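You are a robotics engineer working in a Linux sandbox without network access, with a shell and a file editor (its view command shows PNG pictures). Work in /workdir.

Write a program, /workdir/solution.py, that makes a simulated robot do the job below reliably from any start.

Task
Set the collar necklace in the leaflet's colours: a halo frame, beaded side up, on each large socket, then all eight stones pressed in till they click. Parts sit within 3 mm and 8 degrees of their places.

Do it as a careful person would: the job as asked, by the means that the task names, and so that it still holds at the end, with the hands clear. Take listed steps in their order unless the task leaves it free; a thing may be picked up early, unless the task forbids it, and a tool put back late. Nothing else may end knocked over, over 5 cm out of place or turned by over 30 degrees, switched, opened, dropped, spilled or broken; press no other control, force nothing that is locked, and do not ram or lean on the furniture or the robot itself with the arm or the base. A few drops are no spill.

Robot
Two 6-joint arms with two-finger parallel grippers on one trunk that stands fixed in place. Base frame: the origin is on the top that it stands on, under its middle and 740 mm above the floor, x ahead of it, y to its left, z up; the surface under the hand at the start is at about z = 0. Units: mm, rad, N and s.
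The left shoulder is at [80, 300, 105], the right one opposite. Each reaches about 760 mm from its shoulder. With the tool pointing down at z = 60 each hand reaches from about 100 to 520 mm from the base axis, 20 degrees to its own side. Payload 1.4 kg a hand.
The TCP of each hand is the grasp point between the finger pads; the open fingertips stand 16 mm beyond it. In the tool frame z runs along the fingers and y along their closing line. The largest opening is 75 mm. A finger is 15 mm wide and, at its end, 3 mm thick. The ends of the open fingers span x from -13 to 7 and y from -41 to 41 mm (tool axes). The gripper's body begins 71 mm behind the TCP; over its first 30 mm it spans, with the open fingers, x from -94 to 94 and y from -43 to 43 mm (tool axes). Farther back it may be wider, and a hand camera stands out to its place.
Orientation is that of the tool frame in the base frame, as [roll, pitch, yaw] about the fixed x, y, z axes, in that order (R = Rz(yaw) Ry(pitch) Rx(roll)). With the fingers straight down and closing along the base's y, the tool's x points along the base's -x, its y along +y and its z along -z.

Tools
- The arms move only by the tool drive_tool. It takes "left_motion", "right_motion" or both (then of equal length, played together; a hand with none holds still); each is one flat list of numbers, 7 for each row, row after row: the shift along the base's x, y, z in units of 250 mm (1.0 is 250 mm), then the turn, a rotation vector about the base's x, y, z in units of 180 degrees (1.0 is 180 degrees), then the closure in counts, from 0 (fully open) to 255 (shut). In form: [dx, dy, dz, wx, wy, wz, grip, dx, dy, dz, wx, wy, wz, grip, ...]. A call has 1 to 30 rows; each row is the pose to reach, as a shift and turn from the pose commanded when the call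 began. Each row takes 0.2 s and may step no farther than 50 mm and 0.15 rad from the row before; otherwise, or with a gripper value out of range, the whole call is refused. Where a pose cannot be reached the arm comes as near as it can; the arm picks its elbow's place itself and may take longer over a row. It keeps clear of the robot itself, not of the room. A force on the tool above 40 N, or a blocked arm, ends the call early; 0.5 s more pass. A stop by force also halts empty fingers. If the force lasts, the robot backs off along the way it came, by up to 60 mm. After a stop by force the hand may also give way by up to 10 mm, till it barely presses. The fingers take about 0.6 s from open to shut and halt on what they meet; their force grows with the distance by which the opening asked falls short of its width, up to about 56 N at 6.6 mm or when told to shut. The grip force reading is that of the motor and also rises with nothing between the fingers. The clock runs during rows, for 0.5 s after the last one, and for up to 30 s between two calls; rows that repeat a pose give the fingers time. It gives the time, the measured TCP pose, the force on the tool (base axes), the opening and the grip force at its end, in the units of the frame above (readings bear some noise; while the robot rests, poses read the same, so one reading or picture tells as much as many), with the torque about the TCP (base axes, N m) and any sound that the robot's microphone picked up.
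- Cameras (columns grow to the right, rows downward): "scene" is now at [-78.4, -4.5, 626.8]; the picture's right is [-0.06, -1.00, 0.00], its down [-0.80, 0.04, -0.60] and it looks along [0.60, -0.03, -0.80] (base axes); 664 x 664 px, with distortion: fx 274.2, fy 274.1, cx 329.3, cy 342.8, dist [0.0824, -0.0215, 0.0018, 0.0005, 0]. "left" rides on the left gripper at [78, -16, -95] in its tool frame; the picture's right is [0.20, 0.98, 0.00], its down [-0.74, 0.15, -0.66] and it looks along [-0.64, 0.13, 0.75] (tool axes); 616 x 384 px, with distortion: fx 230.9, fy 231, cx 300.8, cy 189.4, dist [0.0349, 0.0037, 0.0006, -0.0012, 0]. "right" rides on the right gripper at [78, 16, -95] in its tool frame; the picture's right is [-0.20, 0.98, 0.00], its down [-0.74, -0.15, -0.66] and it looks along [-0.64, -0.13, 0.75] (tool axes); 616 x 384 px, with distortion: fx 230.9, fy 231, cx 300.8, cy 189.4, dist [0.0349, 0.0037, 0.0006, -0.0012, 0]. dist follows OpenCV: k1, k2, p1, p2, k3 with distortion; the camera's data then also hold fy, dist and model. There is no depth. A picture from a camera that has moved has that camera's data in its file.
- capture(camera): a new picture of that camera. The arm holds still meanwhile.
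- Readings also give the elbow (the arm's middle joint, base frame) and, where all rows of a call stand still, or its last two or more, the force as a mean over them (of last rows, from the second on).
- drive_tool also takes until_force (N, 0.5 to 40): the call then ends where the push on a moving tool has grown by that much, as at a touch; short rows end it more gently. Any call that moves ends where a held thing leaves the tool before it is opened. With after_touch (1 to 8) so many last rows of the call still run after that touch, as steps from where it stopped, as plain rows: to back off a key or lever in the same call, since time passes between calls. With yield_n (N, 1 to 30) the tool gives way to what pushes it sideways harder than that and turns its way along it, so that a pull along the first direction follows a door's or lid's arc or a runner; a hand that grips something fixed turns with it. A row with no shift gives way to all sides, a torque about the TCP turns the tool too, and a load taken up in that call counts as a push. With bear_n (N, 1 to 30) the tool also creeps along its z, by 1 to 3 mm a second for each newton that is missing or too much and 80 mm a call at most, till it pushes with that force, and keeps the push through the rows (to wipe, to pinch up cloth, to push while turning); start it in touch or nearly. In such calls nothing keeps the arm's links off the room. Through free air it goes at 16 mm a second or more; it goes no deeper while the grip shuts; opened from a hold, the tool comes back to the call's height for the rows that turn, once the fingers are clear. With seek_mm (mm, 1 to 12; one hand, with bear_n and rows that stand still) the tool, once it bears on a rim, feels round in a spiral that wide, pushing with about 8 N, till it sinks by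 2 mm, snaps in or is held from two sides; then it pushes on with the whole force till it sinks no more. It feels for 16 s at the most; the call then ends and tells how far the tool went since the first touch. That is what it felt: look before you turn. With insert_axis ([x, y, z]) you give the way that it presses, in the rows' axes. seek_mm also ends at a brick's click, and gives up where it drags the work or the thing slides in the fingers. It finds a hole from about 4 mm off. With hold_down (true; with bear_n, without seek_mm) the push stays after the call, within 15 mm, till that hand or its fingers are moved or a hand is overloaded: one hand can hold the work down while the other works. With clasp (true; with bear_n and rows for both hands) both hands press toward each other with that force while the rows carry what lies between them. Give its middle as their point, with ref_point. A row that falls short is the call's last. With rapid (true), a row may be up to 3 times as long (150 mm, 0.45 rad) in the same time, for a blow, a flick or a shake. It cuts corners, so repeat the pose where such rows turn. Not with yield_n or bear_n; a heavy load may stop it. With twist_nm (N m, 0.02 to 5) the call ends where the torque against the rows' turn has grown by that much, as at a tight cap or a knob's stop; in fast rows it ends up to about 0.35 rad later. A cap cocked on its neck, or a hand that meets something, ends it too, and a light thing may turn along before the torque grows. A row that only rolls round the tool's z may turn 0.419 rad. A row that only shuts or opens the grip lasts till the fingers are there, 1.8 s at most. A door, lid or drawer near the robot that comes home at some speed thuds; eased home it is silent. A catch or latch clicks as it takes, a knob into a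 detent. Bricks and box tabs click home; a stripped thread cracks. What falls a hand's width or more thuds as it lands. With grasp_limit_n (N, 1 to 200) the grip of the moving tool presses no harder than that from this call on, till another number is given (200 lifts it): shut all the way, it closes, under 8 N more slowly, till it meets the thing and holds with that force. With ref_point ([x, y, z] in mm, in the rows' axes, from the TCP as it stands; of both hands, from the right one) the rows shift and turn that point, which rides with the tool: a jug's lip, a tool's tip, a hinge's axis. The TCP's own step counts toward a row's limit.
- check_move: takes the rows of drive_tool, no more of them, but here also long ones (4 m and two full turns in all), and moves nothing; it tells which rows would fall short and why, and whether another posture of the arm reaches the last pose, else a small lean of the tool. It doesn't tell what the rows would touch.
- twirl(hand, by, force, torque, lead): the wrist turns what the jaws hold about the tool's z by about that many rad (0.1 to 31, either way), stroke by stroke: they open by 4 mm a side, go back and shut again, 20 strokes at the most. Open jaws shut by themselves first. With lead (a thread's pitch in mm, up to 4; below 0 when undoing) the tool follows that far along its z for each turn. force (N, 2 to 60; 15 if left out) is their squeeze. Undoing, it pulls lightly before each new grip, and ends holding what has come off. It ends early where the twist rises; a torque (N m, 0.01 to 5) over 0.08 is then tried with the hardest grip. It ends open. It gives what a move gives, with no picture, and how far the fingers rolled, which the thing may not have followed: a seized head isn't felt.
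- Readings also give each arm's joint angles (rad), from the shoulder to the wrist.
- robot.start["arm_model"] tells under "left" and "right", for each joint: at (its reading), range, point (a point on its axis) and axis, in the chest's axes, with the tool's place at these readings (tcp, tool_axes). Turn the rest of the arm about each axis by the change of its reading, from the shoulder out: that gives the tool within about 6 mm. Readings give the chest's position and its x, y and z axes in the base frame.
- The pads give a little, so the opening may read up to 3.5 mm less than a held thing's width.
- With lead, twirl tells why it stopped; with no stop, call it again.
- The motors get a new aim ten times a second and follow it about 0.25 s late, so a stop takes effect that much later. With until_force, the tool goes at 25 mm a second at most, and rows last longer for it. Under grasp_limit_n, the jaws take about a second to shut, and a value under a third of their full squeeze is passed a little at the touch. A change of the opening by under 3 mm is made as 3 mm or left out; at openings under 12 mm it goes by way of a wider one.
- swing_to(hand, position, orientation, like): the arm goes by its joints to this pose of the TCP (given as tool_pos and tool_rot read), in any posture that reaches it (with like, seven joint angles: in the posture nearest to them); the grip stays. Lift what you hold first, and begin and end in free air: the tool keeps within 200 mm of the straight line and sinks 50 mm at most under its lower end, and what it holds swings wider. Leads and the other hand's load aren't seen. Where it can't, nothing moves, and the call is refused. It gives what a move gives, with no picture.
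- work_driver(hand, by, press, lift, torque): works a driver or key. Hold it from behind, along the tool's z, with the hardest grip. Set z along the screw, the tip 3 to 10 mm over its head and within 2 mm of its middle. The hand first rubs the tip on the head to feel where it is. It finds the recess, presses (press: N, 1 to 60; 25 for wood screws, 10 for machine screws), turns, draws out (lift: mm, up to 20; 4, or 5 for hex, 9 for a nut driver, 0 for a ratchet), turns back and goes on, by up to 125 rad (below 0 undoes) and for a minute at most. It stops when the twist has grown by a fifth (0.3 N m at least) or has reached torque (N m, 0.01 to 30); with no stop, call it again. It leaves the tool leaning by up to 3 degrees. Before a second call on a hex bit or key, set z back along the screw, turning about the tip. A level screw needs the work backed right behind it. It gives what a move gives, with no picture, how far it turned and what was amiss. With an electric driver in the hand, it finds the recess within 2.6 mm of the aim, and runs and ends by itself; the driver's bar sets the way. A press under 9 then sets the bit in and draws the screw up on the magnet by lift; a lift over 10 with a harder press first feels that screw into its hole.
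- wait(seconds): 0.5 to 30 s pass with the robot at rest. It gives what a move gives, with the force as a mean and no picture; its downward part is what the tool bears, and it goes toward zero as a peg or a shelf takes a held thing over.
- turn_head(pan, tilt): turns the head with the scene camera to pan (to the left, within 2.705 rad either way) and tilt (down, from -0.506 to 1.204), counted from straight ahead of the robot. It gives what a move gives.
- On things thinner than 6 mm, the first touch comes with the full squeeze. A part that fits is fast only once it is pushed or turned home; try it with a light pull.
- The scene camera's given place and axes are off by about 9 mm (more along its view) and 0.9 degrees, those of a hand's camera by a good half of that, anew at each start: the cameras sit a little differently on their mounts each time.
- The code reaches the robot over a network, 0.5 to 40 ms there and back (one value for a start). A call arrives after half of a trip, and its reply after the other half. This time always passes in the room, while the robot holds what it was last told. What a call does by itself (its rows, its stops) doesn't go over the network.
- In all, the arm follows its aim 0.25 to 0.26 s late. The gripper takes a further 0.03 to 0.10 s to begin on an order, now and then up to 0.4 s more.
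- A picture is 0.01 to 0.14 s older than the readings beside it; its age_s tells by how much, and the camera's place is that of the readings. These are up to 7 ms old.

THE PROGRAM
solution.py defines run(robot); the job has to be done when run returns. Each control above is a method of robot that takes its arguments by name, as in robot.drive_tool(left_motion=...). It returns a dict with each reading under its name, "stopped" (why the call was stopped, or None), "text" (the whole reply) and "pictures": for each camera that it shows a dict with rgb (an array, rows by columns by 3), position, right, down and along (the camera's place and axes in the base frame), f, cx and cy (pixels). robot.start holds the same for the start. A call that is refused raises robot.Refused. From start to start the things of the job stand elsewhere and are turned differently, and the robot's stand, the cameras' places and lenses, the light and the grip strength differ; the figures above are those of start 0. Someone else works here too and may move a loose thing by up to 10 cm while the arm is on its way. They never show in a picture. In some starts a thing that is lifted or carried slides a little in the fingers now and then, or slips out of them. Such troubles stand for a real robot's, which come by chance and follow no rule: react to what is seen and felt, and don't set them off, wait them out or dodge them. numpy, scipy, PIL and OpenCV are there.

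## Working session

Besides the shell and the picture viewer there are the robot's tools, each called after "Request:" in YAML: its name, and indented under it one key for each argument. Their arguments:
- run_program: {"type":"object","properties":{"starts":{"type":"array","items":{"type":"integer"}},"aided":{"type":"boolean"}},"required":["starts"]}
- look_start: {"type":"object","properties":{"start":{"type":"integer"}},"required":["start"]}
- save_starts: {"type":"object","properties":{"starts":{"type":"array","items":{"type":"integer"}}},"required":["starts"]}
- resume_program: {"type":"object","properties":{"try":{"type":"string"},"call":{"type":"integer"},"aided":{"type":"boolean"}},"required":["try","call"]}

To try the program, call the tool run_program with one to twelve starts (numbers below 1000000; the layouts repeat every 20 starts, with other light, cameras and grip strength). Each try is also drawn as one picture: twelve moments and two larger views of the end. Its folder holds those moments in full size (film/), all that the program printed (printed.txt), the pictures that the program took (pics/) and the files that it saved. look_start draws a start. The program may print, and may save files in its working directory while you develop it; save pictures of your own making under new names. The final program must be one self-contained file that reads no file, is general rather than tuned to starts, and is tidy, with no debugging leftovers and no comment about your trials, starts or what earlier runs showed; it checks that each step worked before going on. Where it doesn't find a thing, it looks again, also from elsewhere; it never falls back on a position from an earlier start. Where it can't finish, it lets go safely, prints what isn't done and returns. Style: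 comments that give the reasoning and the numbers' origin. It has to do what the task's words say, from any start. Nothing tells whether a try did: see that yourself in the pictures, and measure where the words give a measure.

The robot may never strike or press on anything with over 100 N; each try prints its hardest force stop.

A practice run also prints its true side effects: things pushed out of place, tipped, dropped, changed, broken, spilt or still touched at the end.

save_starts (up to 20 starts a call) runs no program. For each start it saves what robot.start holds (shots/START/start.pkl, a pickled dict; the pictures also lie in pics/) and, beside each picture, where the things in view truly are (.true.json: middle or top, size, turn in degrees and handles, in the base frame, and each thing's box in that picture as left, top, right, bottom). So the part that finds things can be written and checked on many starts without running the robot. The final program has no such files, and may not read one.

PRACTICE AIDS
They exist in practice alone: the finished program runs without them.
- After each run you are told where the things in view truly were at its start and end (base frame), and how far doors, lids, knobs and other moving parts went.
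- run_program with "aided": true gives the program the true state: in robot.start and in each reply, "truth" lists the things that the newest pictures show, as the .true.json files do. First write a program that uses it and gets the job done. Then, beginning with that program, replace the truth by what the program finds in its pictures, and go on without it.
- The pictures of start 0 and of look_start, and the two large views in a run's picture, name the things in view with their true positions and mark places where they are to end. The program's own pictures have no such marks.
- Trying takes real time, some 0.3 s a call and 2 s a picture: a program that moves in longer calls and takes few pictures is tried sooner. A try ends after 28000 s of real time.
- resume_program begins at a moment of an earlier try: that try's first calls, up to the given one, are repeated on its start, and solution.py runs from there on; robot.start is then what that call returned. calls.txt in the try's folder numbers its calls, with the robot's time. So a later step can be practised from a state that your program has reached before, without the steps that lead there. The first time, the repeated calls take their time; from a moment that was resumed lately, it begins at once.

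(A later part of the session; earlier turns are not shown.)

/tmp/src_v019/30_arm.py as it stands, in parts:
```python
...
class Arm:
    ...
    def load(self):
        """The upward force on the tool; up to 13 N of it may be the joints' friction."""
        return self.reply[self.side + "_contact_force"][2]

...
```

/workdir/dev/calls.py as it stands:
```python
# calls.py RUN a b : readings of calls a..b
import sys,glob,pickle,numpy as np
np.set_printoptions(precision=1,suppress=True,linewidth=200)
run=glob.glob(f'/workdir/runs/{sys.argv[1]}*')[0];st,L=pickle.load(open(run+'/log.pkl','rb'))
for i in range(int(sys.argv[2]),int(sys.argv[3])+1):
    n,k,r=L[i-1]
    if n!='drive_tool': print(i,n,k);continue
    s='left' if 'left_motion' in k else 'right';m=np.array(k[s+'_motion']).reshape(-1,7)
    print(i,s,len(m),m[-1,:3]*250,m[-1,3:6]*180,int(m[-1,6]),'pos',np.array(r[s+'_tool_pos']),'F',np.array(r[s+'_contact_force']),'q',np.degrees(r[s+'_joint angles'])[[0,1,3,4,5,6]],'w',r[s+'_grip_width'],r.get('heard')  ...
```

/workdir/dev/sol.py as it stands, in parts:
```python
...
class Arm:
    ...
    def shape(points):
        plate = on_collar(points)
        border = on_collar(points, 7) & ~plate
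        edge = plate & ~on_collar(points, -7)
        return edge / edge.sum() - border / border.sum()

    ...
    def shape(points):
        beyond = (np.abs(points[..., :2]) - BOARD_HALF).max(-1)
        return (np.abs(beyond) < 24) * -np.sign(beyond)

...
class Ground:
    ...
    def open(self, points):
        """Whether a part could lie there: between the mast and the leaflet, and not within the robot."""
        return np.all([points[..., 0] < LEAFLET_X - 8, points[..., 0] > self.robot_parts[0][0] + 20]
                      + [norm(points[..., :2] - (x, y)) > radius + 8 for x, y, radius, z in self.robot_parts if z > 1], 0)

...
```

```bash
cd /workdir && grep -v "travel\|steer\|sight\|gauge\|soft\|eased\|press\|down\|grip" runs/028_start242/notes.txt | cut -c1-230 | sed -n 1,90p
```

```text
[69] !!  the right hand ends 67 mm short of its goal; it was held back
[142] frame? [ 19.9  135.27  17.5 ] 0.44 0.55 [ 0.24 -0.99]
[142] frame? [ 20.   191.09  17.5 ] 0.38 0.43 [-0.02  0.02]
[142] frame? [-36.02 191.15  17.5 ] 0.50 0.31 [ 0.23 -0.99]
[142] frame? [  20.   -135.03   17.5 ] 0.34 0.39 [0.02 0.  ]
[142] frame? [  20.03 -190.94   17.5 ] 0.46 0.44 [ 0.26 -0.99]
[142] candidate pink large stone [ 61.27 -89.94  16.9 ] 0.00 1.19 3
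[142] candidate teal large stone [ -72.06 -167.04   16.9 ] 0.00 1.28 4
[142] candidate teal large stone [124.11 -91.22  16.9 ] 0.00 0.95 2
[142] candidate purple large stone [ 22.19 -70.2   16.9 ] 0.00 0.74 2
[142] candidate pink large stone [-85.51  14.35  18.19] 30.67 0.85 3
[142] candidate red mini stone [-49.32 -28.    19.05] 0.00 0.51 3
[142] pale 0.26 [125.72 104.89  73.03]
[142] pale 0.80 [114.88 114.32 109.21]
[142] candidate white mini stone [85.46 31.52 16.84] 84.51 0.13 4
[142] pale 0.03 [110.04  93.29  69.4 ]
[142] pale 0.25 [78.58 66.65 48.43]
[142] pale 0.01 [86.5  70.63 50.87]
[142] pale 0.00 [51.06 40.31 27.76]
[142] pale 0.22 [82.36 68.83 50.89]
[142] pale 0.71 [94.5  80.04 60.14]
[142] candidate white mini stone [-46.31 261.91   6.55] 90.00 0.21 1
[142] pale 0.83 [115.4  114.8  110.35]
[142] candidate overturned mini stone [ 82.97 -25.98  15.11] 118.37 0.21 3
[142] pale 1.00 [157.44 154.44 146.7 ]
[142] candidate white mini stone [-140.81 -112.59   20.75] 0.00 0.63 1
[142] pale 0.07 [29.16 34.36 48.95]
[142] pale 0.32 [93.   78.67 57.8 ]
[142] pale 0.22 [72.13 60.23 45.14]
[160] pale 1.00 [131.32 126.62 117.87]
[160] inspect white mini stone [-140.81 -112.59   20.75] -> ('white mini stone', array([-140.99, -112.17,   21.29]), 3, 0.45)
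[168] pale 0.47 [32.64 37.43 52.26]
[168] inspect overturned mini stone [ 82.97 -25.98  15.11] -> ('overturned large stone', array([ 83.21, -26.35,  18.63]), 114, -0.13)
[175] pale 0.77 [118.29 113.19 106.59]
[175] inspect white mini stone [85.46 31.52 16.84] -> ('white mini stone', array([84.87, 29.87, 17.44]), 78, 0.14)
[203] pale 0.41 [95.67 81.21 61.11]
[203] inspect white mini stone [-46.31 261.91   6.55] -> ('white mini stone', array([-48.28, 259.38,   7.09]), 94, -0.2)
[203] stock gold frame[ 20. 135.  18.]0 black frame[ 20. 191.  18.]0 gold frame[-36. 191.  18.]0 black frame[  20. -135.   18.]0 gold frame[  20. -191.   18.]0 pink large stone[ 61. -90.  17.]0 teal large stone[ -72. -167.   17.]0
[316] frame? [ 20.13 135.18  17.5 ] 0.46 0.53 [ 0.24 -0.98]
[316] frame? [ 20.18 191.04  17.5 ] 0.41 0.40 [-0.01  0.01]
[316] frame? [-35.83 191.16  17.5 ] 0.49 0.48 [ 0.24 -1.  ]
[316] frame? [  19.96 -134.71   17.5 ] 0.32 0.21 [ 0.02 -0.  ]
[316] frame? [  19.87 -190.94   17.5 ] 0.47 0.42 [ 0.26 -0.93]
[316] candidate pink large stone [ 61.13 -89.81  16.9 ] 0.00 1.14 4
[316] candidate teal large stone [ -72.07 -167.17   16.9 ] 0.00 1.19 3
[316] candidate teal large stone [124.03 -90.67  16.9 ] 0.00 1.04 3
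[316] candidate purple large stone [ 22.06 -70.    16.9 ] 0.00 0.83 4
[316] candidate pink large stone [-85.52  14.18  18.19] 29.45 0.60 4
[316] candidate red mini stone [-49.99 -28.18  19.05] 0.00 0.61 4
[316] pale 1.00 [173.66 167.79 157.03]
[316] candidate white mini stone [-141.07 -111.84   20.75] 0.00 0.59 2
[316] pale 0.51 [51.54 49.5  48.88]
[316] pale 0.69 [77.17 78.59 85.05]
[316] pale 0.00 [98.77 79.87 57.88]
[316] pale 0.04 [81.52 66.88 48.94]
[316] pale 0.60 [103.83  89.31  68.03]
[316] pale 1.00 [101.74  88.1   67.88]
[316] candidate overturned mini stone [-160.11 -410.43    6.16] 118.34 0.50 0
[316] pale 0.05 [106.15  88.05  63.15]
[316] pale 0.02 [110.13  91.5   66.91]
[316] pale 0.00 [23.96 28.12 38.33]
[316] pale 0.48 [93.99 79.67 57.41]
[316] pale 0.00 [81.48 67.75 49.86]
[316] pale 0.19 [110.92  91.08  67.36]
[316] pale 0.55 [49.14 53.51 73.05]
[316] pale 0.17 [56.51 47.8  39.23]
[336] pale 1.00 [140.58 134.98 124.84]
[336] inspect white mini stone [-141.07 -111.84   20.75] -> ('white mini stone', array([-140.9 , -111.67,   20.75]), 0, 0.46)
[367] inspect overturned mini stone [-160.11 -410.43    6.16] -> None
[367] stock gold frame[ 20. 135.  18.]0 black frame[ 20. 191.  18.]0 gold frame[-36. 191.  18.]0 black frame[  20. -135.   18.]0 gold frame[  20. -191.   18.]0 pink large stone[ 61. -90.  17.]0 teal large stone[ -72. -167.   17.]0
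[371] leaflet [  90.5  -134.75    0.  ] 0.21 0.55 [-1.   -0.01  1.06  0.69  0.42  0.98  1.08  0.7  -0.94 -0.01 -0.   -0.02  0.93  0.09  0.02 -0.01] [0.22 0.04 0.3  0.03 0.22]
[394] inspect pink large stone [-85.52  14.18  18.19] -> ('pink large stone', array([-85.67,  14.17,  18.26]), 30, 0.53)
[394] == handle pink large stone [-85.67  14.17  18.26] 30.06 -> None
[420] touch [ 0.23  0.06 -0.  ]
[437] inspect red mini stone [-49.99 -28.18  19.05] -> ('red mini stone', array([-49.5 , -28.3 ,  18.66]), 9, 0.43)
[437] == handle red mini stone [-49.5  -28.3   18.66] 8.90 -> None
[472] touch [-1.72 -1.16 -0.15]
[476] == handle gold frame [-35.83 191.16  17.5 ] 0.00 -> 0
[515] frame? [-18.79  66.85  12.7 ] 0.39 1.41 [ 0.24 -1.12]
[515] == handle black frame [ 20.18 191.04  17.5 ] 0.00 -> 1
[553] frame? [-44.68  37.39  12.7 ] 0.66 1.15 [-0.01  0.04]
[553] == handle gold frame [ 20.13 135.18  17.5 ] 0.00 -> 2
[592] frame? [-53.51   0.25  12.7 ] 0.29 1.81 [ 0.25 -1.18]
[592] == handle black frame [  19.96 -134.71   17.5 ] 0.00 -> 3
[638] frame? [-44.84 -37.88  12.7 ] 0.46 1.34 [0.02 0.02]
[638] == handle gold frame [  19.87 -190.94   17.5 ] 0.00 -> 4
[667] frame? [-19.39 -66.3   12.7 ] 0.23 1.45 [ 0.28 -1.12]
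[673] inspect teal large stone [124.03 -90.67  16.9 ] -> ('teal large stone', array([124.08, -91.21,  16.9 ]), 0, 0.76)
[673] == handle teal large stone [124.08 -91.21  16.9 ] 0.00 -> 0
[702] frame? [-19.89  67.58  12.7 ] 0.36 0.81 [ 0.27 -1.05]
```

```bash
cd /workdir && cat src/45_parts.py
```

```text
# ------------------------------------------------------- measuring the parts

@dataclass(frozen=True)
class Shape:
    """A round part. Its origin is the middle of its rim's top face."""
    name: str
    radius: float
    rim: float            # height of the rim that the fingers take
    inner: float          # radius of a stone's dome or a frame's hole
    dome: float           # height over the origin
    foot: float           # depth under the origin: a stone's stud, a frame's underside
    stud: float           # the stud's radius
    rests: tuple          # tilts (degrees) of its axis at which it lies still on level ground

    def hull(self):
        rings = [(self.radius, 0), (self.radius, -self.rim), (0.65 * self.radius, -self.rim),
                 (self.stud, -self.foot), (0.6 * self.inner, 0.8 * self.dome), (0.2 * self.inner, self.dome)]
        return np.concatenate([r * heading(np.arange(12) * np.pi / 6) + z * UP for r, z in rings])


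# A stone rests on its stud, on stud and rim, on its rim or on its dome.
FRAME = Shape("frame", 15.0, 2.4, 6.3, 0.0, 2.4, 0.0, (0,))
LARGE = Shape("large stone", 10.1, 4.7, 8.8, 4.2, 8.9, 2.1, (0, 24, 90, 171))
MINI = Shape("mini stone", 6.55, 4.7, 5.7, 2.9, 8.75, 1.4, (0, 35, 90, 171))

# The kit's colours as log(R / G) and log(B / G), which shade leaves alone.
PALETTE = {"teal": (-1.5, -0.05), "pink": (1.15, 0.7), "purple": (0.6, 1.3), "red": (1.5, 0.15),
           "white": (0.0, 0.0), "gold": (0.27, -1.0), "black": (0.0, 0.05)}
STONES = {"teal": LARGE, "pink": LARGE, "purple": LARGE, "red": MINI}


def chroma(rgb):
    level = np.log(np.maximum(rgb, 0) + 8)
    return level[..., [0, 2]] - level[..., 1:2]


def depth_of(rgb, colour):
    """How far rgb lies from grey towards that colour; under 0 once it is 34 degrees off that hue."""
    c, hue = chroma(rgb), unit(PALETTE[colour])
    return c @ hue - 1.5 * np.abs(c @ [-hue[1], hue[0]])


def likeness(rgb, colour, full=None):
    """1 where rgb has that colour to 2/3 of its full depth, falling to 0 at a fifth of it."""
    return np.clip(depth_of(rgb, colour) / (full or norm(PALETTE[colour])) * 2.2 - 0.45, 0, 1)


@dataclass(eq=False)
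class Part:
    shape: Shape
    colour: str           # None while a stone lies on its face
    centre: np.ndarray
    axis: np.ndarray
    score: float = 0.0

    def moved(self, T):
        return replace(self, centre=apply(T, self.centre), axis=T[:3, :3] @ self.axis)

    @property
    def middle(self):
        """The middle of the rim, where the fingers take it."""
        return self.centre - self.shape.rim / 2 * self.axis

    @property
    def foot(self):
        return self.centre - self.shape.foot * self.axis

    @property
    def across(self):
        return np.linalg.svd(self.axis[None])[2][1:]

    @property
    def hull(self):
        return self.centre + self.shape.hull() @ np.r_[self.across, [self.axis]]

    @property
    def top(self):
        return self.hull[:, 2].max()

    def rested(self, tilt, floor):
        """The part as it would rest on floor with that tilt."""
        axis = np.sin(tilt) * unit(self.axis * [1, 1, 0] + 1e-9) + np.cos(tilt) * UP
        part = replace(self, centre=self.middle + self.shape.rim / 2 * axis, axis=axis)
        part.centre[2] += floor - part.hull[:, 2].min()
        return part

    def __str__(self):
        return f"{self.colour or 'overturned'} {self.shape.name}"


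class Patch:
    """What a view shows round a point, squarely and in mm, ready to score outlines on."""
    HALF, PITCH = 24.0, 0.3

    def __init__(self, view, middle):
        self.eye, self.range = view.eye, norm(middle - view.eye)
        self.ahead = unit(middle - view.eye)
        side = unit(np.cross(self.ahead, view.T[:3, 1]))
        self.plane = np.array([side, np.cross(self.ahead, side)])
        span = np.arange(-self.HALF, self.HALF, self.PITCH)
        uv = view.project(middle + np.stack(np.meshgrid(span, span), -1) @ self.plane)
        self.rgb = np.maximum(view.sample(uv, how=cv2.INTER_CUBIC), 0)
        self.clear = view.sample(uv, view.clear, cv2.INTER_NEAREST).astype(np.float32)
        self.pixel = self.range / view.focal[0]          # mm
        self.maps = {}

    def soften(self, image, width):
        return cv2.GaussianBlur(image.astype(np.float32), (0, 0), max(width, 0.05) / self.PITCH)

    def tint(self, colour):
        """The share of that colour in each pixel.

        Shade and sheen take up to half of a dome's colour, so it is judged by the deepest that the
        patch's middle shows. Blur mixes evenly, so the edge lies at half of the level next to it.
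        """
        middle = self.rgb[55:-55, 55:-55]
        like = likeness(self.rgb, colour, max(np.percentile(depth_of(middle, colour), 75), 0.4 * norm(PALETTE[colour])))
        own = (self.rgb * like[..., None] ** 3).sum((0, 1)) / ((like ** 3).sum() + 1e-3)
        channel = own - own.mean()
        share = self.rgb @ channel - np.abs(self.rgb @ np.cross(channel, unit([1, 1, 1])))
        share = np.maximum(share / (channel @ channel + 100), 0)
        near = cv2.getStructuringElement(cv2.MORPH_ELLIPSE, (11, 11))
        share /= np.maximum(self.soften(cv2.dilate(share, near), 0.6), 0.35)
        return np.minimum(share, 1) * self.soften(cv2.dilate(like, np.ones((9, 9))), 0.3)

    def slopes(self, colour, blur):
        """The picture's gradient tensor, the gradient of its likeness to colour, and where it is clear."""
        if (colour, blur) not in self.maps:
            gx, gy = np.gradient(self.soften(np.log(self.rgb + 12), 0.4 * self.pixel),
                                 self.PITCH / self.pixel, axis=(1, 0))
            tensor = np.stack([gx * gx, gx * gy, gy * gy], -1).mean(2)
            # Faint and glaring edges should count alike: 4 % a pixel gives half of the full score.
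            peak = self.soften(cv2.dilate(tensor[..., 0] + tensor[..., 2], np.ones((7, 7))), 0.6)
            tensor = self.soften(tensor / (peak + 0.04 ** 2)[..., None], blur)
            width = np.hypot(blur, 0.6 * self.pixel)
            like = self.soften(self.tint(colour), np.hypot(blur, 0.3 * self.pixel)) if colour else 0 * self.clear
            fall = np.gradient(-2.5 * width * like, self.PITCH, axis=(1, 0))
            self.maps[colour, blur] = tensor, np.dstack([*fall, self.clear]).astype(np.float32)
        return self.maps[colour, blur]

    def shifts(self, doubt):
        """The two likeliest shifts that show in this picture, for a place with that doubt along each axis."""
        spread = self.plane * np.square(doubt)
        return np.linalg.solve(np.linalg.cholesky(spread @ self.plane.T), spread)

    def spot(self, points):
        """The patch's cells that show points."""
        sight = points - self.eye
        where = sight @ self.plane.T * self.range / (sight @ self.ahead)[..., None]
        return ((where + self.HALF) / self.PITCH).astype(np.float32).reshape(1, -1, 2)

    def colours(self, points):
        cells = self.spot(points)
        return cv2.remap(self.rgb, cells, None, cv2.INTER_LINEAR)[0][
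            cv2.remap(self.clear, cells, None, cv2.INTER_NEAREST)[0] > 0]

    def blotch(self, point):
        """How much darker than its surroundings the darkest place within 2 mm of point is."""
        level = np.log(self.rgb.mean(2) + 12)
        dark = self.soften(level, 1.2) - self.soften(level, 0.35 * self.pixel)
        dark = cv2.dilate(dark * self.clear, cv2.getStructuringElement(cv2.MORPH_ELLIPSE, (13, 13)))
        return cv2.remap(dark, self.spot(point), None, cv2.INTER_LINEAR)[0, 0]

    def outline(self, shape, coloured, centres, axes, count=20):
        """For many poses at once: the part's rings as points, normals and visible lengths.

        The rings are the dome's (or hole's) edge, the rim's upper and lower edge, and the stud.
        Each shows as an ellipse, drawn with y along the part's axis.
        """
        sight = centres - self.eye
        scale = self.range / (sight @ self.ahead)
        cos = -(axes * unit(sight)).sum(1)[:, None]
        sin, flat = np.sqrt(np.maximum(1 - cos ** 2, 0)), np.abs(cos)
        ey = unit((axes + cos * unit(sight)) @ self.plane.T + 1e-6)
        ex = ey[:, ::-1] * [1, -1]
        angle = (np.arange(count) + 0.5) * 2 * np.pi / count
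        c, s = np.cos(angle), np.sin(angle)
        above, upper = cos > 0, s > 0
        bulge = np.hypot(shape.inner * cos, shape.dome * sin)
        rings = [(shape.inner, np.where(upper, bulge, shape.inner * flat), 0),
                 (shape.radius, shape.radius * flat, 0),
                 (shape.radius, shape.radius * flat, -shape.rim * sin),
                 (shape.stud, shape.stud, (1.5 - shape.foot) * sin)]
        x, y, nx, ny = (np.stack(np.broadcast_arrays(*column, cos), 1)[:, :-1] for column in
                        zip(*[(a * c, b * s + shift, b * c, a * s + 1e-6) for a, b, shift in rings]))
        length = np.hypot(nx, ny)

        def within(k, a, b, shift):
            return (x[:, k] / a) ** 2 + ((y[:, k] - shift) / np.maximum(b, 1e-3)) ** 2 < 1

        # A white dome's edge runs into its bezel's, so it counts only where it stands out.
        # The rim mirrors the ground, so its far edge is faint, and it counts only clear of the near one.
        far = 0.7 * np.minimum(np.abs(ny[:, 1]) / length[:, 1] * shape.rim * sin / (2.5 * self.pixel), 1)
        seen = [above & (coloured or shape is FRAME) | upper & ~within(0, *rings[1]),
                np.where(above, ~(upper & within(1, shape.inner, bulge, 0)), upper * far),
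                np.where(above, ~upper * far, 1),
                ~above | ~upper & ~within(3, *rings[2])]
        ex, ey = ex[:, None, None], ey[:, None, None]
        points = (sight @ self.plane.T)[:, None, None] + x[..., None] * ex + y[..., None] * ey
        normals = (nx[..., None] * ex + ny[..., None] * ey) / length[..., None]
        weights = length * np.stack(np.broadcast_arrays(*seen), 1) / (count * shape.radius)
        return points * scale[:, None, None, None], normals, weights

    def score(self, shape, colour, centres, axes, blur=0.0):
        """How well the edges bear out each pose: about 0.7 for each clear ring, under 0 for none."""
        points, normals, weights = self.outline(shape, bool(colour), centres, axes)
        grid = ((points + self.HALF) / self.PITCH).astype(np.float32).reshape(len(centres), -1, 2)
        (xx, xy, yy), (gx, gy, clear) = (
            np.moveaxis(cv2.remap(image, grid, None, cv2.INTER_LINEAR).reshape(*weights.shape, 3), -1, 0)
            for image in self.slopes(colour, blur))
        nx, ny = np.moveaxis(normals, -1, 0)
        edge = xx * nx * nx + 2 * xy * nx * ny + yy * ny * ny - 0.15
        edge[:, 3] = 2 * ((xx + yy)[:, 3] - 0.2)      # a stud glints in all directions
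        if colour:
            edge[:, 0] = 2 * ((gx * nx + gy * ny)[:, 0] - 0.25)
        return (edge * weights * clear).sum((1, 2))


def fit_part(part, patches, shifts, turns=(), ground=None, rounds=12):
    """Refine a part's pose on the patches by drawing ever closer samples round the best ones.

    shifts (mm) and turns (rotation vectors) are the ways in which the pose may be off, each as long
    as its doubt. Given the ground, the part has to rest on it.
    """
    rng = np.random.default_rng(0)
    colour = part.colour if part.colour in STONES else None
    weights = np.array([patch.pixel for patch in patches]) ** -1.0
    weights /= weights.sum()
    ways = np.array([(*shift, 0, 0, 0) for shift in shifts] + [(0, 0, 0, *turn) for turn in turns])
    mean, root = np.zeros(len(ways)), np.eye(len(ways))
    hull = part.hull - part.centre

    def judge(samples, blur):
        twists = samples @ ways
        turned = Rotation.from_rotvec(twists[:, 3:]).as_matrix()
        axes = turned @ part.axis
        # Turn about the part's middle, whose place the pictures tell best.
        centres = part.centre + twists[:, :3] + (axes - part.axis) * part.shape.rim / 3
        score = sum(w * patch.score(part.shape, colour, centres, axes, blur) for w, patch in zip(weights, patches))
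        if ground:
            points = centres[:, None] + hull @ turned.transpose(0, 2, 1)
            sunk = (ground.support(points) - points[..., 2]).max(1)
            afloat = (points[..., 2] - ground.height(points, 1)).min(1)
            score -= 0.06 * np.clip(np.maximum(sunk, afloat) - 0.5, 0, 3)
        return score, centres, axes

    for _ in range(rounds):
        draws = rng.normal(size=(12 * len(ways), len(ways))) @ root.T
        samples = mean + np.r_[draws, -draws]
        blur = 0.9 if norm((root.T @ ways[:, :3]).ravel()) > 2.2 else 0.0
        score = judge(samples, blur)[0] - 0.003 * (samples ** 2).sum(1)
        best = samples[np.argsort(-score)[:3 * len(ways) + 1]]
        # The spread is taken about the old mean, so that it stays wide while the mean still moves.
        root = np.linalg.cholesky(0.7 * (best - mean).T @ (best - mean) / len(best) + 0.1 * root @ root.T)
        mean = best[:2 * len(ways)].mean(0)
    score, centres, axes = judge(mean[None], 0.0)
    return Part(part.shape, part.colour, centres[0], axes[0], score[0])


def ring_points(part, radii, z=0.0):
    circle = heading(np.arange(24) * np.pi / 12)[:, :2] @ part.across
    return np.concatenate([part.centre + z * part.axis + r * circle for r in radii])


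def best_views(views, point, count=4):
    """The nearest views that show point and a good part of its surroundings."""
    around = point + np.r_[[np.zeros(3)], 7 * heading(np.arange(6.0))]
    shown = [v for v in views if v.placed and v.sees(around).sum() >= 6]
    shown.sort(key=lambda v: norm(v.eye - point))
    return [v for v in shown[:count] if norm(v.eye - point) < 1.8 * norm(shown[0].eye - point)]


def on_post(part):
    return part.shape is FRAME and norm(POSTS - part.centre[:2]).min() < 3


def recognise_frame(views, point, ground):
    """The frame near point, if there is one. Gold and black both lack the blue of all that they lie on."""
    views = best_views(views, point)
    if not views:
        return None
    patches = [Patch(v, point) for v in views]
    frame = fit_part(Part(FRAME, "black", point, UP), patches, np.diag([2, 2, 1.5]), 0.15 * LEVEL, ground)
    # What a level frame rests on tells its height better than the pictures.
    floor = POST_SEAT if on_post(frame) else ground.support(frame.hull).max()
    if on_post(frame) or tilt_of(frame.axis) < 9 * DEG and abs(frame.foot[2] - floor) < 1.8:
        frame = fit_part(frame.rested(0, floor), patches, LEVEL, rounds=7)
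    ring, outside = ([p.colours(ring_points(frame, radii)) for p in patches] for radii in ((9, 11, 13), (18, 19)))
    pairs = [(a, b) for a, b in zip(ring, outside) if min(len(a), len(b)) > 20]
    if not pairs:
        return None
    lack = np.median([np.log((np.median(b[:, 2]) + 8) / (np.median(a[:, 2]) + 8)) for a, b in pairs])
    hue = np.median([np.median(chroma(a), 0) for a, _ in pairs], 0)
    frame.colour = min(("gold", "black"), key=lambda name: norm(hue - PALETTE[name]))
    note('frame?',frame.centre,frame.score,lack,hue)  #dbg
    return frame if frame.score > 0.12 and lack > 0.15 and norm(hue - PALETTE[frame.colour]) < 0.6 else None


def recognise_stone(views, point, ground):
    """The stone that explains the pictures near point best, in any attitude; its score tells how well."""
    views = best_views(views, point)
    if not views:
        return None
    patches = [Patch(v, point) for v in views]
    disc = point + np.concatenate([r * heading(np.arange(12) * np.pi / 6) for r in (1.5, 3, 4.5, 6)])
    pixels = np.concatenate([p.colours(disc) for p in patches])
    shares = {name: likeness(pixels, name).mean() for name in STONES}
    colour = max(shares, key=shares.get)
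    kinds = [(STONES[colour], colour)] if shares[colour] > 0.12 else [(MINI, "white"), (LARGE, None)]

    def checked(stone):
        """Lower the score for what outlines don't tell.

        Dome and back look much alike. But a white dome is smooth (blotches under 5 %), whereas a
        back has no colour, and its stud makes a blotch of 10 % and more.
        """
        faults = []
        for patch in patches:
            if patch.ahead @ stone.axis < -0.5 and stone.colour == "white":
                faults.append(3 * (patch.blotch(stone.centre + 1.5 * stone.axis) - 0.05))
            elif patch.ahead @ stone.axis > 0.6:
                back = patch.colours(ring_points(stone, (3.5, 4.5), -stone.shape.rim))
                faults.append(max(8 * (0.09 - patch.blotch(stone.foot + 2.5 * stone.axis)),
                                  likeness(back, colour).sum() / max(len(back), 1)))
        stone.score -= max(np.mean(faults or [0]), 0) + 0.3 * (stone.colour is None and stone.axis[2] > 0)
        return stone

    def best(stones, count=1):
        return sorted(stones, key=lambda stone: -stone.score)[:count]

    fits = []
    for shape, name in kinds:
        for tilt, count in ((0, 1), (45, 6), (95, 8), (180, 1))[0 if name else 2:]:
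            axes = [rot(heading(a) * tilt * DEG) @ UP for a in np.arange(count) * 2 * np.pi / count]
            guesses = [Part(shape, name, point + 2 * axis, axis) for axis in axes]
            guesses = [fit_part(g, patches, 2.2 * np.eye(3), 0.3 * g.across, ground, 4) for g in guesses]
            fits += [checked(fit_part(g, patches, np.eye(3), 0.2 * g.across, ground, 9))
                     for g in best(guesses, 2 if name else 1)]
    # On level ground the way in which a stone can rest tells its height and tilt better than the pictures.
    rests = []
    for free in best(fits, 3):
        for floor in set(ground.support(free.middle + 1.5 * heading(np.arange(6.0)))):
            for tilt in free.shape.rests:
                if abs(tilt * DEG - tilt_of(free.axis)) < 25 * DEG:
                    stone = checked(fit_part(free.rested(tilt * DEG, floor), patches, LEVEL,
                                             [(0.3 if tilt < 120 else 1.5) * UP], ground, 8))
                    hull = stone.hull
                    if tilt == 0 or (ground.height(hull, 1) < np.maximum(hull[:, 2] - 1, floor + 0.1)).all():
                        rests.append(replace(stone, score=stone.score * (1.1 if 0 < tilt < 60 else 1.25)))

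    def likelihood(stone):
        """The score, less a fifth for a slight tilt with nothing to lean on."""
        hull = stone.hull
        free = (ground.height(hull, 2) <= np.maximum(hull[:, 2] - 2, ground.support(hull).min())).all()
        return stone.score * (0.8 if free and stone in fits and stone.axis[2] > 0.5 else 1)

    stone = max(fits + rests, key=likelihood)
    if stone.colour not in STONES:
        # A white dome and a stone's silver back are grey and light, unlike the mat, the table and the robot.
        body = np.concatenate([p.colours(ring_points(stone, (1, 2.5, 4), -1.0)) for p in patches])
        pale = ((norm(chroma(body)) < 0.3) & (body.mean(1) > 50)).sum() / max(len(body), 1)
        note('pale',pale,np.median(body,0))  #dbg
        stone.score -= max(0.7 - pale, 0)
    if stone.colour == "white" and stone.axis[2] < -0.3:
        stone.colour = None
    return stone


def hints(views, ground, low, high):
    """Places between the corners low and high that may hold a frame or a stone, likeliest first.

    The views are laid over each other at the parts' heights. A frame shows as a ring without blue,
    a stone by its colour or by edges where the board and the collar have none.
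    """
    xs, ys = (np.arange(a - 20, b + 20, 1.5) for a, b in zip(low, high))
    grid = np.stack(np.broadcast_arrays(xs[:, None], ys[None], 0.0), -1)
    layers = np.array([3.0, 8.0, 12.0, 16.5, 20.5])
    total, weights = np.zeros((len(layers), *grid.shape[:2], 2)), np.zeros((len(layers), *grid.shape[:2], 1))
    known = ground.edges()
    for view in views:
        if not view.placed:
            continue
        level = np.log(view.rgb + 12)
        slope = np.array(np.gradient(cv2.GaussianBlur(level, (0, 0), 0.7), axis=(0, 1)))
        energy = (slope ** 2).sum(0).mean(2)
        energy /= energy + 0.05 ** 2
        plain = view.clear.copy()
        uv = np.round(view.project(known)).astype(int)
        uv = uv[((uv >= 0) & (uv < plain.shape[::-1])).all(1)]
        plain[uv[:, 1], uv[:, 0]] = 0
        colour = np.max([likeness(view.rgb, name) for name in STONES], 0)
        marks = np.dstack([energy * cv2.erode(plain, np.ones((5, 5), np.uint8)) + colour,
                           level[..., 2], view.clear]).astype(np.float32)
        for k, z in enumerate(layers):
            seen = view.sample(view.project(grid + z * UP), marks)
            weight = (seen[..., 2:] > 0.99) * (150 / norm(grid + z * UP - view.eye))[..., None] ** 4
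            total[k] += weight * seen[..., :2]
            weights[k] += weight
    fused, floor = total / (weights + 1e-9), ground.support(grid)
    radius = norm(np.mgrid[-14:15, -14:15].T) * 1.5

    def mean(image, inner, outer):
        kernel = (radius >= inner) & (radius < outer)
        return cv2.filter2D(image, -1, kernel / kernel.sum())

    def peaks(responses, height, least):
        layer = np.abs(layers[:, None, None] - floor - height).argmin(0)
        response = np.take_along_axis(np.array(responses), layer[None], 0)[0] * ground.open(grid)
        cells = np.argwhere((response == cv2.dilate(response, np.ones((9, 9)))) & (response > least))
        found = [(response[i, j], np.array([xs[i], ys[j], floor[i, j] + height])) for i, j in cells]
        return sorted((pair for pair in found if (pair[1][:2] >= low).all() and (pair[1][:2] <= high).all()),
                      key=lambda pair: -pair[0])

    return (peaks([(mean(f[..., 1], 17, 21) - mean(f[..., 1], 8, 14)) * (cv2.erode(w[..., 0], np.ones((29, 29))) > 0)
                   for f, w in zip(fused, weights)], 2.5, 0.15),
            peaks([mean(f[..., 0], 0, 7.5) - 0.5 * mean(f[..., 0], 13, 18) for f in fused], 7.0, 0.06))
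```

```bash
cd /workdir && cat dev/pic.py dev/vc.py | cut -c1-220; grep -n "!!\|stock\|check" runs/028_start242/notes.txt | cut -c1-200 | sed -n 1,40p; grep -n "candidate\|inspect" runs/028_start242/notes.txt | grep "\[ *1[34][0-9]\.[0-9]* *-\?[0-9]\?[0-9]\." | cut -c1-200
```

```text
# pic.py run mode idx...   mode: full | tip ; index = number of calls done (nearest capture at or before)
import sys,pickle,cv2,numpy as np,glob
run=glob.glob(f'/workdir/runs/{sys.argv[1]}*')[0];st,L=pickle.load(open(run+'/log.pkl','rb'));mode=sys.argv[2];o=[]
for a in sys.argv[3:]:
    i=int(a)
    while i>0 and L[i-1][0]!='capture': i-=1
    h,P=list(L[i-1][2]['pictures'].items())[0];im=cv2.imdecode(P['rgb'],1)[...,::-1]
    if h!='scene': im=im[::-1,::-1]
    else: im=cv2.resize(im[200:584,24:640],(616,384))
    if mode=='tip': im=cv2.resize(im[140:290,240:390],(300,300),interpolation=cv2.INTER_CUBIC)
    im=np.ascontiguousarray(im);cv2.putText(im,f'{i} {h}',(3,14),0,.5,(0,255,255),1);o.append(im)
n=min(len(o),5 if mode=='tip' else 3 if len(o)>4 else 2)
while len(o)%n: o.append(o[0]*0)
cv2.imwrite('/tmp/a.png',np.vstack([np.hstack(o[i:i+n]) for i in range(0,len(o),n)]))
# vc.py run.n ... : show inspect cases (3 views + up to 3 sights)
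from bm import *
want=sys.argv[1:];rows=[]
C={f"{c['run']}.{c['n']}":c for w in {w.split('.')[0] for w in want} for c in cases(w,'inspect')}
for w in want:
    c=C[w];vs=[view(d) for d in c['views']];g=ground_of(vs[-1]);s=recognise_stone(vs,c['point']-2.35*UP,g);r=[]
    for v in vs:
        P=Patch(v,s.middle if s else c['point']);r+=[text(show(P,None,120,13),w),text(show(P,s,120,13),f'{s.score:.2f} t{tilt_of(s.axis)/DEG:.0f}' if s else '')]
    while len(r)<6: r.append(r[0]*0)
    for d in c['sights'][:1]+c['sights'][1:][-2:]:
        v=view(d);P=Patch(v,s.middle);f=fit_part(s,[P],P.shifts((1.5,1.5,.5)),rounds=8);r+=[text(show(P,None,120,13),str(v.n)),text(show(P,f,120,13),f'{f.score:.2f}')]
    while len(r)<12: r.append(r[0]*0)
    rows+=r;print(w,c['truth'],s and (s.centre,s.axis))
sheet(rows,12)
19:[69] !!  the right hand ends 67 mm short of its goal; it was held back
87:[203] stock gold frame[ 20. 135.  18.]0 black frame[ 20. 191.  18.]0 gold frame[-36. 191.  18.]0 black frame[  20. -135.   18.]0 gold frame[  20. -191.   18.]0 pink large stone[ 61. -90.  17.]0 tea
155:[367] stock gold frame[ 20. 135.  18.]0 black frame[ 20. 191.  18.]0 gold frame[-36. 191.  18.]0 black frame[  20. -135.   18.]0 gold frame[  20. -191.   18.]0 pink large stone[ 61. -90.  17.]0 te
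498:[1277] !!  a part is missing
524:[1308] !!  the right hand ends 16 mm short of its goal; it was held back
526:[1317] !!  the right hand ends 17 mm short of its goal; it was held back
557:[1354] stock
627:[1491] stock
693:[1740] stock
694:[1740] !!  a part is missing
738:[1811] stock
779:[1888] stock
849:[2026] stock
850:[2026] !!  a part is missing
875:[2052] stock
894:[2126] !!  the right hand ends 45 mm short of its goal; it was held back
921:[2181] !!  the right hand ends 90 mm short of its goal; it was held back
945:[2203] stock
1013:[2450] stock
1076:[2710] !!  the right hand ends 18 mm short of its goal; stopped in row 2 (right hand): the force on the tool passed its limit at 52 N (the readings are from after the stop) (hand on the robot's b
1101:[2742] stock
1166:[2983] stock
1222:[3107] stock white mini stone[ 16. 192.  22.]28
1228:[3115] !!  the white mini stone isn't where it was
1284:[3191] stock
1330:[3278] stock
1394:[3482] !!  the right hand ends 52 mm short of its goal; it was held back
1396:[3488] !!  the right hand ends 263 mm short of its goal; it was held back
1398:[3494] !!  the right hand ends 19 mm short of its goal; it was held back
1431:[3518] stock
1450:[3582] !!  the right hand ends 68 mm short of its goal; it was held back
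1519:[3659] stock
1539:[3723] !!  the right hand ends 69 mm short of its goal; it was held back
1584:[3795] stock
1630:[3878] stock
1686:[4034] !!  the right hand ends 18 mm short of its goal; it was held back
1688:[4041] !!  the right hand ends 288 mm short of its goal; stopped in row 2 (right hand): the force on the tool passed its limit at 40 N (the readings are from after the stop) (hand on the robot's 
1690:[4046] !!  the right hand ends 225 mm short of its goal; it was held back
1747:[4119] stock
1809:[4258] !!  the right hand ends 23 mm short of its goal; stopped in row 15 (right hand): the arm was blocked (arm near the robot's body); the commanded pose is now the measured one
```

View /workdir/runs/028_start242/film.png

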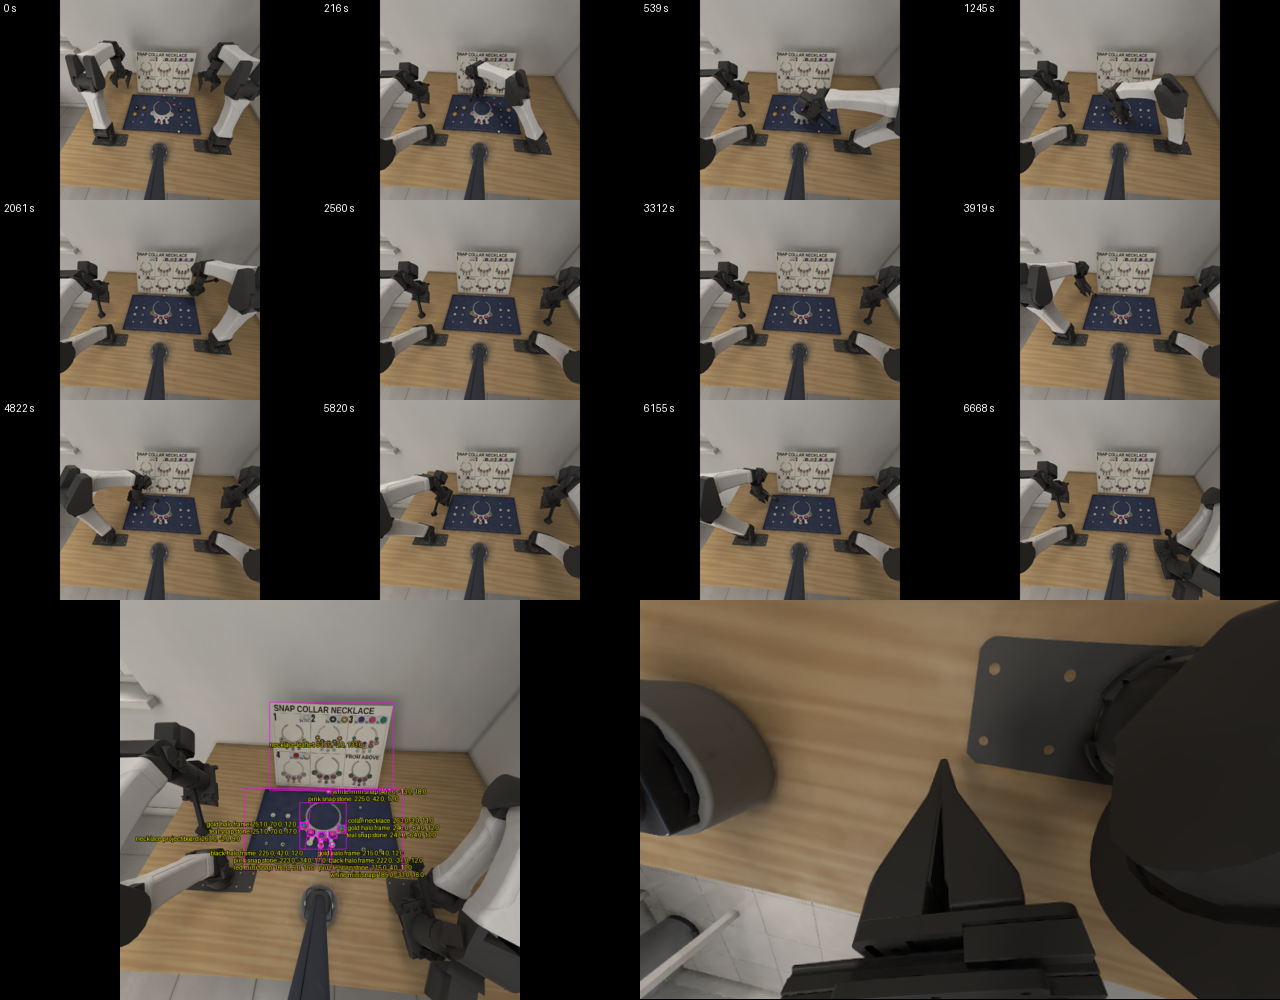

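```bash
cd /workdir && cat dev/bm.py | cut -c1-240; cat dev/mkdata.py | cut -c1-240; python3 dev/calls.py 028_start242 2700 2714 | cut -c1-260; grep -n "^\[270[0-9]\]\|^\[2710\]" runs/028_start242/notes.txt | cut -c1-200
```

```text
import sys,glob,pickle;sys.path.insert(0,'/workdir/dev')
import os;os.environ['OMP_NUM_THREADS']=os.environ['OPENBLAS_NUM_THREADS']='1'
from sv import *
from multiprocessing import Pool
cv2.setNumThreads(1)
def view(d):
    P=dict(d['P']);P['rgb']=cv2.imdecode(P['rgb'],1);v=View(P);v.T=d['mount'];hide_hand(v,d['opening']);v.T=d['T']
    v.__dict__.update({k:x for k,x in d.items() if k not in('T','P')});return v
def cases(pat='',kind=None):
    for f in sorted(glob.glob(f'/workdir/data/{pat}*.pkl')):
        for c in pickle.load(open(f,'rb')):
            if not kind or c['kind']==kind: c['run']=f.split('/')[-1][:-4].replace('_start','.');yield c
def ground_of(v): return Ground(v.collar,[(-400,0,50,700)],[Part(FRAME,'gold',c+1.0*UP,UP) for n,c,t in v.truth if 'halo' in n])
def inspect_case(c):
    vs=[view(d) for d in c['views']];g=ground_of(vs[-1]);s=recognise_stone(vs,c['point']-2.35*UP,g);S=[]
    if s and c['truth']:
        for d in c['sights']:
            v=view(d);t=[x for x in v.truth if x[0]==c['truth'][0] and norm(x[1]-c['truth'][1])<2.5]
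            P=Patch(v,s.middle);f=fit_part(s,[P],P.shifts((1.5,1.5,.5)),rounds=8);side=unit(v.T[:3,0]*[1,1,0])
            S.append((v.n,bool(t),f.score,(f.centre-s.centre)@np.cross(UP,side),(f.centre-s.centre)@side))
    return dict(run=c['run'],n=c['n'],truth=c['truth'],stone=s and vars(s)|{'shape':s.shape.name},sights=S)
def report(R):
    err={};sc={};sg={}
    for r in R:
        s,t=r['stone'],r['truth'];tag=f"{r['run']} {r['n']}"
        if t is None:
            if s and s['score']>.15: print('FALSE',tag,s['shape'],s['colour'],round(s['score'],2),s['centre'])
            continue
        col=t[0].split()[0];kind=col+(' over' if t[2]>120 else ' side' if t[2]>70 else '')
        if not s: print('NONE',tag,t);continue
        tilt=tilt_of(s['axis'])/DEG
        bad=('mini' in t[0])!=('mini' in s['shape']) or s['colour'] not in((col,) if t[2]<80 else (col,None)) or abs(tilt-t[2])>12 or s['score']<.25
        if bad: print('BAD',tag,t[0],t[2],'->',s['shape'],s['colour'],round(tilt),round(s['score'],2))
        err.setdefault(kind,[]).append(tilt-t[2]);sc.setdefault(kind,[]).append(s['score'])
        for n,ok,score,a,b in r['sights']:
            if ok: sg.setdefault(kind,[]).append((score,a,b))
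            if ok!=(score>.1): print('SIGHT',tag,n,kind,ok,round(score,2),round(a,1),round(b,1))
    for k in sorted(err):
        G=np.array(sg.get(k,[(0,0,0)]))
        print(f'{k:12s} n {len(err[k]):3d} tilt rms {np.sqrt(np.mean(np.clip(err[k],-15,15)**2)):.1f} score min {min(sc[k]):.2f} med {np.median(sc[k]):.2f} | sight n {len(G):3d} min {G[:,0].min():.2f} med {np.median(G[:,0]):.2f} along {G[:,
if __name__=='__main__':
    with Pool(2) as p: R=p.map(inspect_case,list(cases(sys.argv[1] if len(sys.argv)>1 else '','inspect')),chunksize=2)
    report(R)
# mkdata.py RUN... : cut inspect / sight / gauge cases out of aided runs -> /workdir/data/RUN.pkl
import sys,glob,pickle,re,os;sys.path.insert(0,'/workdir/dev')
from sol import *
os.makedirs('/workdir/data',exist_ok=True)
def vec(s): return np.array([float(x) for x in re.findall(r'-?\d+\.?\d*(?:e-?\d+)?',s)])
for pat in sys.argv[1:]:
  for d in sorted(glob.glob(f'/workdir/runs/{pat}*')):
    st,L=pickle.load(open(d+'/log.pkl','rb'));ev=pickle.load(open(d+'/ev.pkl','rb'))
    if not st.get('truth'): continue
    b=[t for r in [st]+[x[2] for x in L] for t in r.get('truth') or [] if 'board' in t['name']][0]
    B=np.linalg.inv(flat_pose(b['centre'][0],b['centre'][1],np.radians(b['yaw']+90)));V={}
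    for n,k,e in ev:
        if k=='view' and e.get('tag') not in('survey','leaflet'):
            V[n]=dict(e,n=n,P=list(L[n-1][2]['pictures'].values())[0],truth=[(t['name'],apply(B,t['centre']),t['tilt']) for t in L[n-1][2]['truth'] if 'snap' in t['name'] or 'halo' in t['name']])
    cases=[];cur=None
    for line in open(d+'/notes.txt'):
        m=re.match(r'\[(\d+)\] (\S+) (.*)',line)
        if not m: continue
        n,kind,rest=int(m[1]),m[2],m[3]
        if kind=='inspect' and n in V:
            p=vec(rest[rest.find('['):rest.find(']')]);vs=[V[k] for k in V if n-14<k<=n and V[k]['tag']=='close'][-3:]
            t=[x for v in vs for x in v['truth'] if 'snap' in x[0] and norm((x[1]-p)[:2])<9]
            cur=dict(kind='inspect',n=n,point=p,views=vs,truth=t[-1] if t else None,sights=[]);cases.append(cur)
        elif kind=='==' and 'frame' in rest:
            cur=dict(kind='frame',n=n,point=vec(rest[rest.find('['):rest.find(']')]),colour=rest.split()[1],sights=[]);cases.append(cur)
        elif kind=='sight' and n in V and cur and V[n]['tag']=='pick': cur['sights'].append(V[n])
        elif kind=='gauge' and n in V:
            if not cases or cases[-1]['kind']!='gauge': cases.append(dict(kind='gauge',n=n,views=[]))
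            cases[-1]['views'].append(V[n])
    name=d.split('/')[-1];pickle.dump(cases,open(f'/workdir/data/{name}.pkl','wb'));print(name,Counter(c['kind'] for c in cases))
2700 check_move {'right_motion': [0.43037828190395383, 0.2983877773050426, 0.16920157499114089, -0.0189603256306335, 0.015743959664402934, -0.4997774678267858, 187, 1.2831994072140949, 0.05285327778179999, 0.1483616511085889, -0.01913556361295896, 0.0451390000
2701 check_move {'right_motion': [0.43037828190395383, 0.2983877773050426, 0.16920157499114089, -0.0189603256306335, 0.015743959664402934, -0.4997774678267858, 187, 1.2831994072140949, 0.05285327778179999, 0.1483616511085889, -0.01913556361295896, 0.0451390000
2702 check_move {'right_motion': [0.43037828190395383, 0.2983877773050426, 0.16920157499114089, -0.0189603256306335, 0.015743959664402934, -0.4997774678267858, 187, 1.2831994072140949, 0.05285327778179999, 0.1483616511085889, -0.01913556361295896, 0.0451390000
2703 check_move {'right_motion': [0.43037828190395383, 0.2983877773050426, 0.16920157499114089, -0.0189603256306335, 0.015743959664402934, -0.4997774678267858, 187, 1.2831994072140949, 0.05285327778179999, 0.1483616511085889, -0.01913556361295896, 0.0451390000
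2704 check_move {'right_motion': [0.43037828190395383, 0.2983877773050426, 0.16920157499114089, -0.0189603256306335, 0.015743959664402934, -0.4997774678267858, 187, 1.2831994072140949, 0.05285327778179999, 0.1483616511085889, -0.01913556361295896, 0.0451390000
2705 check_move {'right_motion': [0.43037828190395383, 0.2983877773050426, 0.16920157499114089, -0.0189603256306335, 0.015743959664402934, -0.4997774678267858, 187, 1.2831994072140949, 0.05285327778179999, 0.1483616511085889, -0.01913556361295896, 0.0451390000
2706 check_move {'right_motion': [0.43037828190395383, 0.2983877773050426, 0.16920157499114089, -0.0189603256306335, 0.015743959664402934, -0.4997774678267858, 187, 1.2831994072140949, 0.05285327778179999, 0.1483616511085889, -0.01913556361295896, 0.0451390000
2707 check_move {'right_motion': [0.43037828190395383, 0.2983877773050426, 0.16920157499114089, -0.0189603256306335, 0.015743959664402934, -0.4997774678267858, 187, 1.2831994072140949, 0.05285327778179999, 0.1483616511085889, -0.01913556361295896, 0.0451390000
2708 check_move {'right_motion': [0.43037828190395383, 0.2983877773050426, 0.16920157499114089, -0.0189603256306335, 0.015743959664402934, -0.4997774678267858, 187, 1.2831994072140949, 0.05285327778179999, 0.1483616511085889, -0.01913556361295896, 0.0451390000
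2709 check_move {'right_motion': [-0.0011960339325644328, -0.0030592480465463723, -0.03198815146748632, -0.009706117670176281, -0.006362335446714581, 0.0009307253391919342, 187]}
2710 right 2 [  1.7  -0.3 -10.3] [-2.1 -2.1  0.2] 187 pos [   6.4 -191.6   79.1] F [ 0.4 -0.5  2.1] q [131.9 -34.1 138.5  70.9  89.5 -50.3] w 19.9  stopped in row 2 (right hand): the force
2711 right 3 [0. 0. 0.] [0. 0. 0.] 187 pos [   6.4 -191.5   79.1] F [ 0.5 -0.3  4.5] q [131.9 -34.2 138.5  70.8  89.6 -50.4] w 19.9  
2712 check_move {'right_motion': [0.43081271354159767, 0.3144943407547194, 0.1381878396056034, -0.01259157524913144, 0.009816356702696137, -0.49800397890253056, 187, 1.2845405187409153, 0.07211498553742263, 0.11015217904274914, -0.016012269457251888, 0.0316985
2713 check_move {'right_motion': [0.43081271354159767, 0.3144943407547194, 0.1381878396056034, -0.01259157524913144, 0.009816356702696137, -0.49800397890253056, 187, 1.2845405187409153, 0.07211498553742263, 0.11015217904274914, -0.016012269457251888, 0.0316985
2714 check_move {'right_motion': [0.43081271354159767, 0.3144943407547194, 0.1381878396056034, -0.01259157524913144, 0.009816356702696137, -0.49800397890253056, 187, 1.2845405187409153, 0.07211498553742263, 0.11015217904274914, -0.016012269457251888, 0.0316985
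1075:[2709] travel right [-245.9  -204.57   38.  ] depth -37.92 0
1076:[2710] !!  the right hand ends 18 mm short of its goal; stopped in row 2 (right hand): the force on the tool passed its limit at 52 N (the readings are from after the stop) (hand on the robot's b
```

```bash
cd /workdir && python3 dev/calls.py 028_start242 2660 2709 | grep -v check_move | cut -c1-220; python3 dev/calls.py 028_start242 4020 4046 | grep -v check_move | cut -c1-220;  grep "travel" runs/028_start242/notes.txt | awk -F'[][]' '$2>2640 && $2<2712 || $2>4010 && $2<4050' | cut -c1-200; python3 - <<'E'
import pickle,numpy as np
st,L=pickle.load(open('/workdir/runs/028_start242/log.pkl','rb'))
print(np.round(np.degrees(st['arm_model']['right']['range'])))
E
```

```text
2669 right 2 [ 3.   4.1 -7.6] [2.4 0.7 0.6] 187 pos [   5.4 -190.    75.3] F [-5.8 -3.4 32.7] q [132.  -34.4 139.4  69.5  89.7 -50.4] w 20.3  
2670 capture {'camera': 'right'}
4033 right 30 [-16.2 -16.9  47.3] [ 14.2   2.5 103.7] 187 pos [  15.6 -193.1  110.1] F [0.1 1.1 2.1] q [115.8 -41.3 133.3  78.5  78.5 -66. ] w 19.9  
4034 right 4 [ -1.7   0.9 -51.8] [-1.5 -0.5 -0. ] 187 pos [  11.9 -187.9   77.5] F [-3.6  1.6 23.1] q [116.  -41.1 140.8  70.5  78.4 -65.8] w 19.9  
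4035 right 3 [0. 0. 0.] [0. 0. 0.] 187 pos [  11.9 -187.9   77.5] F [-2.5  1.7 23.8] q [116.  -41.1 140.8  70.5  78.4 -65.8] w 19.9  
4041 right 30 [219.4 -86.6  30.9] [ -1.5  -7.  -95.9] 255 pos [  10.6 -191.2   82.4] F [ 0.6 -0.6  2. ] q [116.2 -41.7 139.8  72.   77.7 -65.7] w 4.9  stopped in row 2 (right hand): the force
4042 right 3 [0. 0. 0.] [0. 0. 0.] 255 pos [  11.1 -192.    80.6] F [0.6 0.7 2.5] q [116.1 -41.3 140.1  72.   77.7 -65.9] w 0.0  
4045 right 30 [ 155.9 -106.2   53.2] [   3.9   -0.8 -120. ] 255 pos [  62.9 -214.5  124.7] F [-2.5  2.3  1.9] q [ 92.9 -51.4 132.5  83.5  80.6 -52.5] w 0.0  
4046 right 17 [ 82.2 -46.4   8. ] [  7.6  -6.5 -70.5] 255 pos [  63.  -214.5  124.7] F [-1.9  2.2  2.2] q [ 92.9 -51.4 132.5  83.5  80.6 -52.6] w 0.0  
[2668] travel right [-245.9  -204.57   38.  ] depth -37.96 0
[2709] travel right [-245.9  -204.57   38.  ] depth -37.92 0
[4032] travel right [-243.36 -199.75   38.  ] depth -34.16 2
[4040] travel right [ -12.87 -340.65  125.  ] depth 4 2
[4044] travel right [ -12.87 -340.65  125.  ] depth 4 2
[[-148.  173.]
 [ -88.  118.]
 [   0.    0.]
 [   2.  175.]
 [ -88.   88.]
 [   2.  178.]
 [-118.  118.]]
```

```bash
cd /workdir && python3 dev/pic.py 028_start242 full 2670 && python3 - <<'E'
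import cv2,glob
a=cv2.imread('/tmp/a.png');fs=sorted(glob.glob('/workdir/runs/028_start242/film/*'));print(fs[-3:])
b=cv2.imread(fs[-1]);print(b.shape)
b=b[300:664,300:664] if b.shape[0]==664 else b
b=cv2.resize(b,(int(b.shape[1]*600/b.shape[0]),600));a=cv2.copyMakeBorder(a,0,600-a.shape[0],0,0,0)
import numpy as np;cv2.imwrite('/tmp/a.png',np.hstack([a,b]))
E
```

```text
['/workdir/runs/028_start242/film/09_5820s.png', '/workdir/runs/028_start242/film/10_6155s.png', '/workdir/runs/028_start242/film/11_6668s.png']
(400, 640, 3)
```

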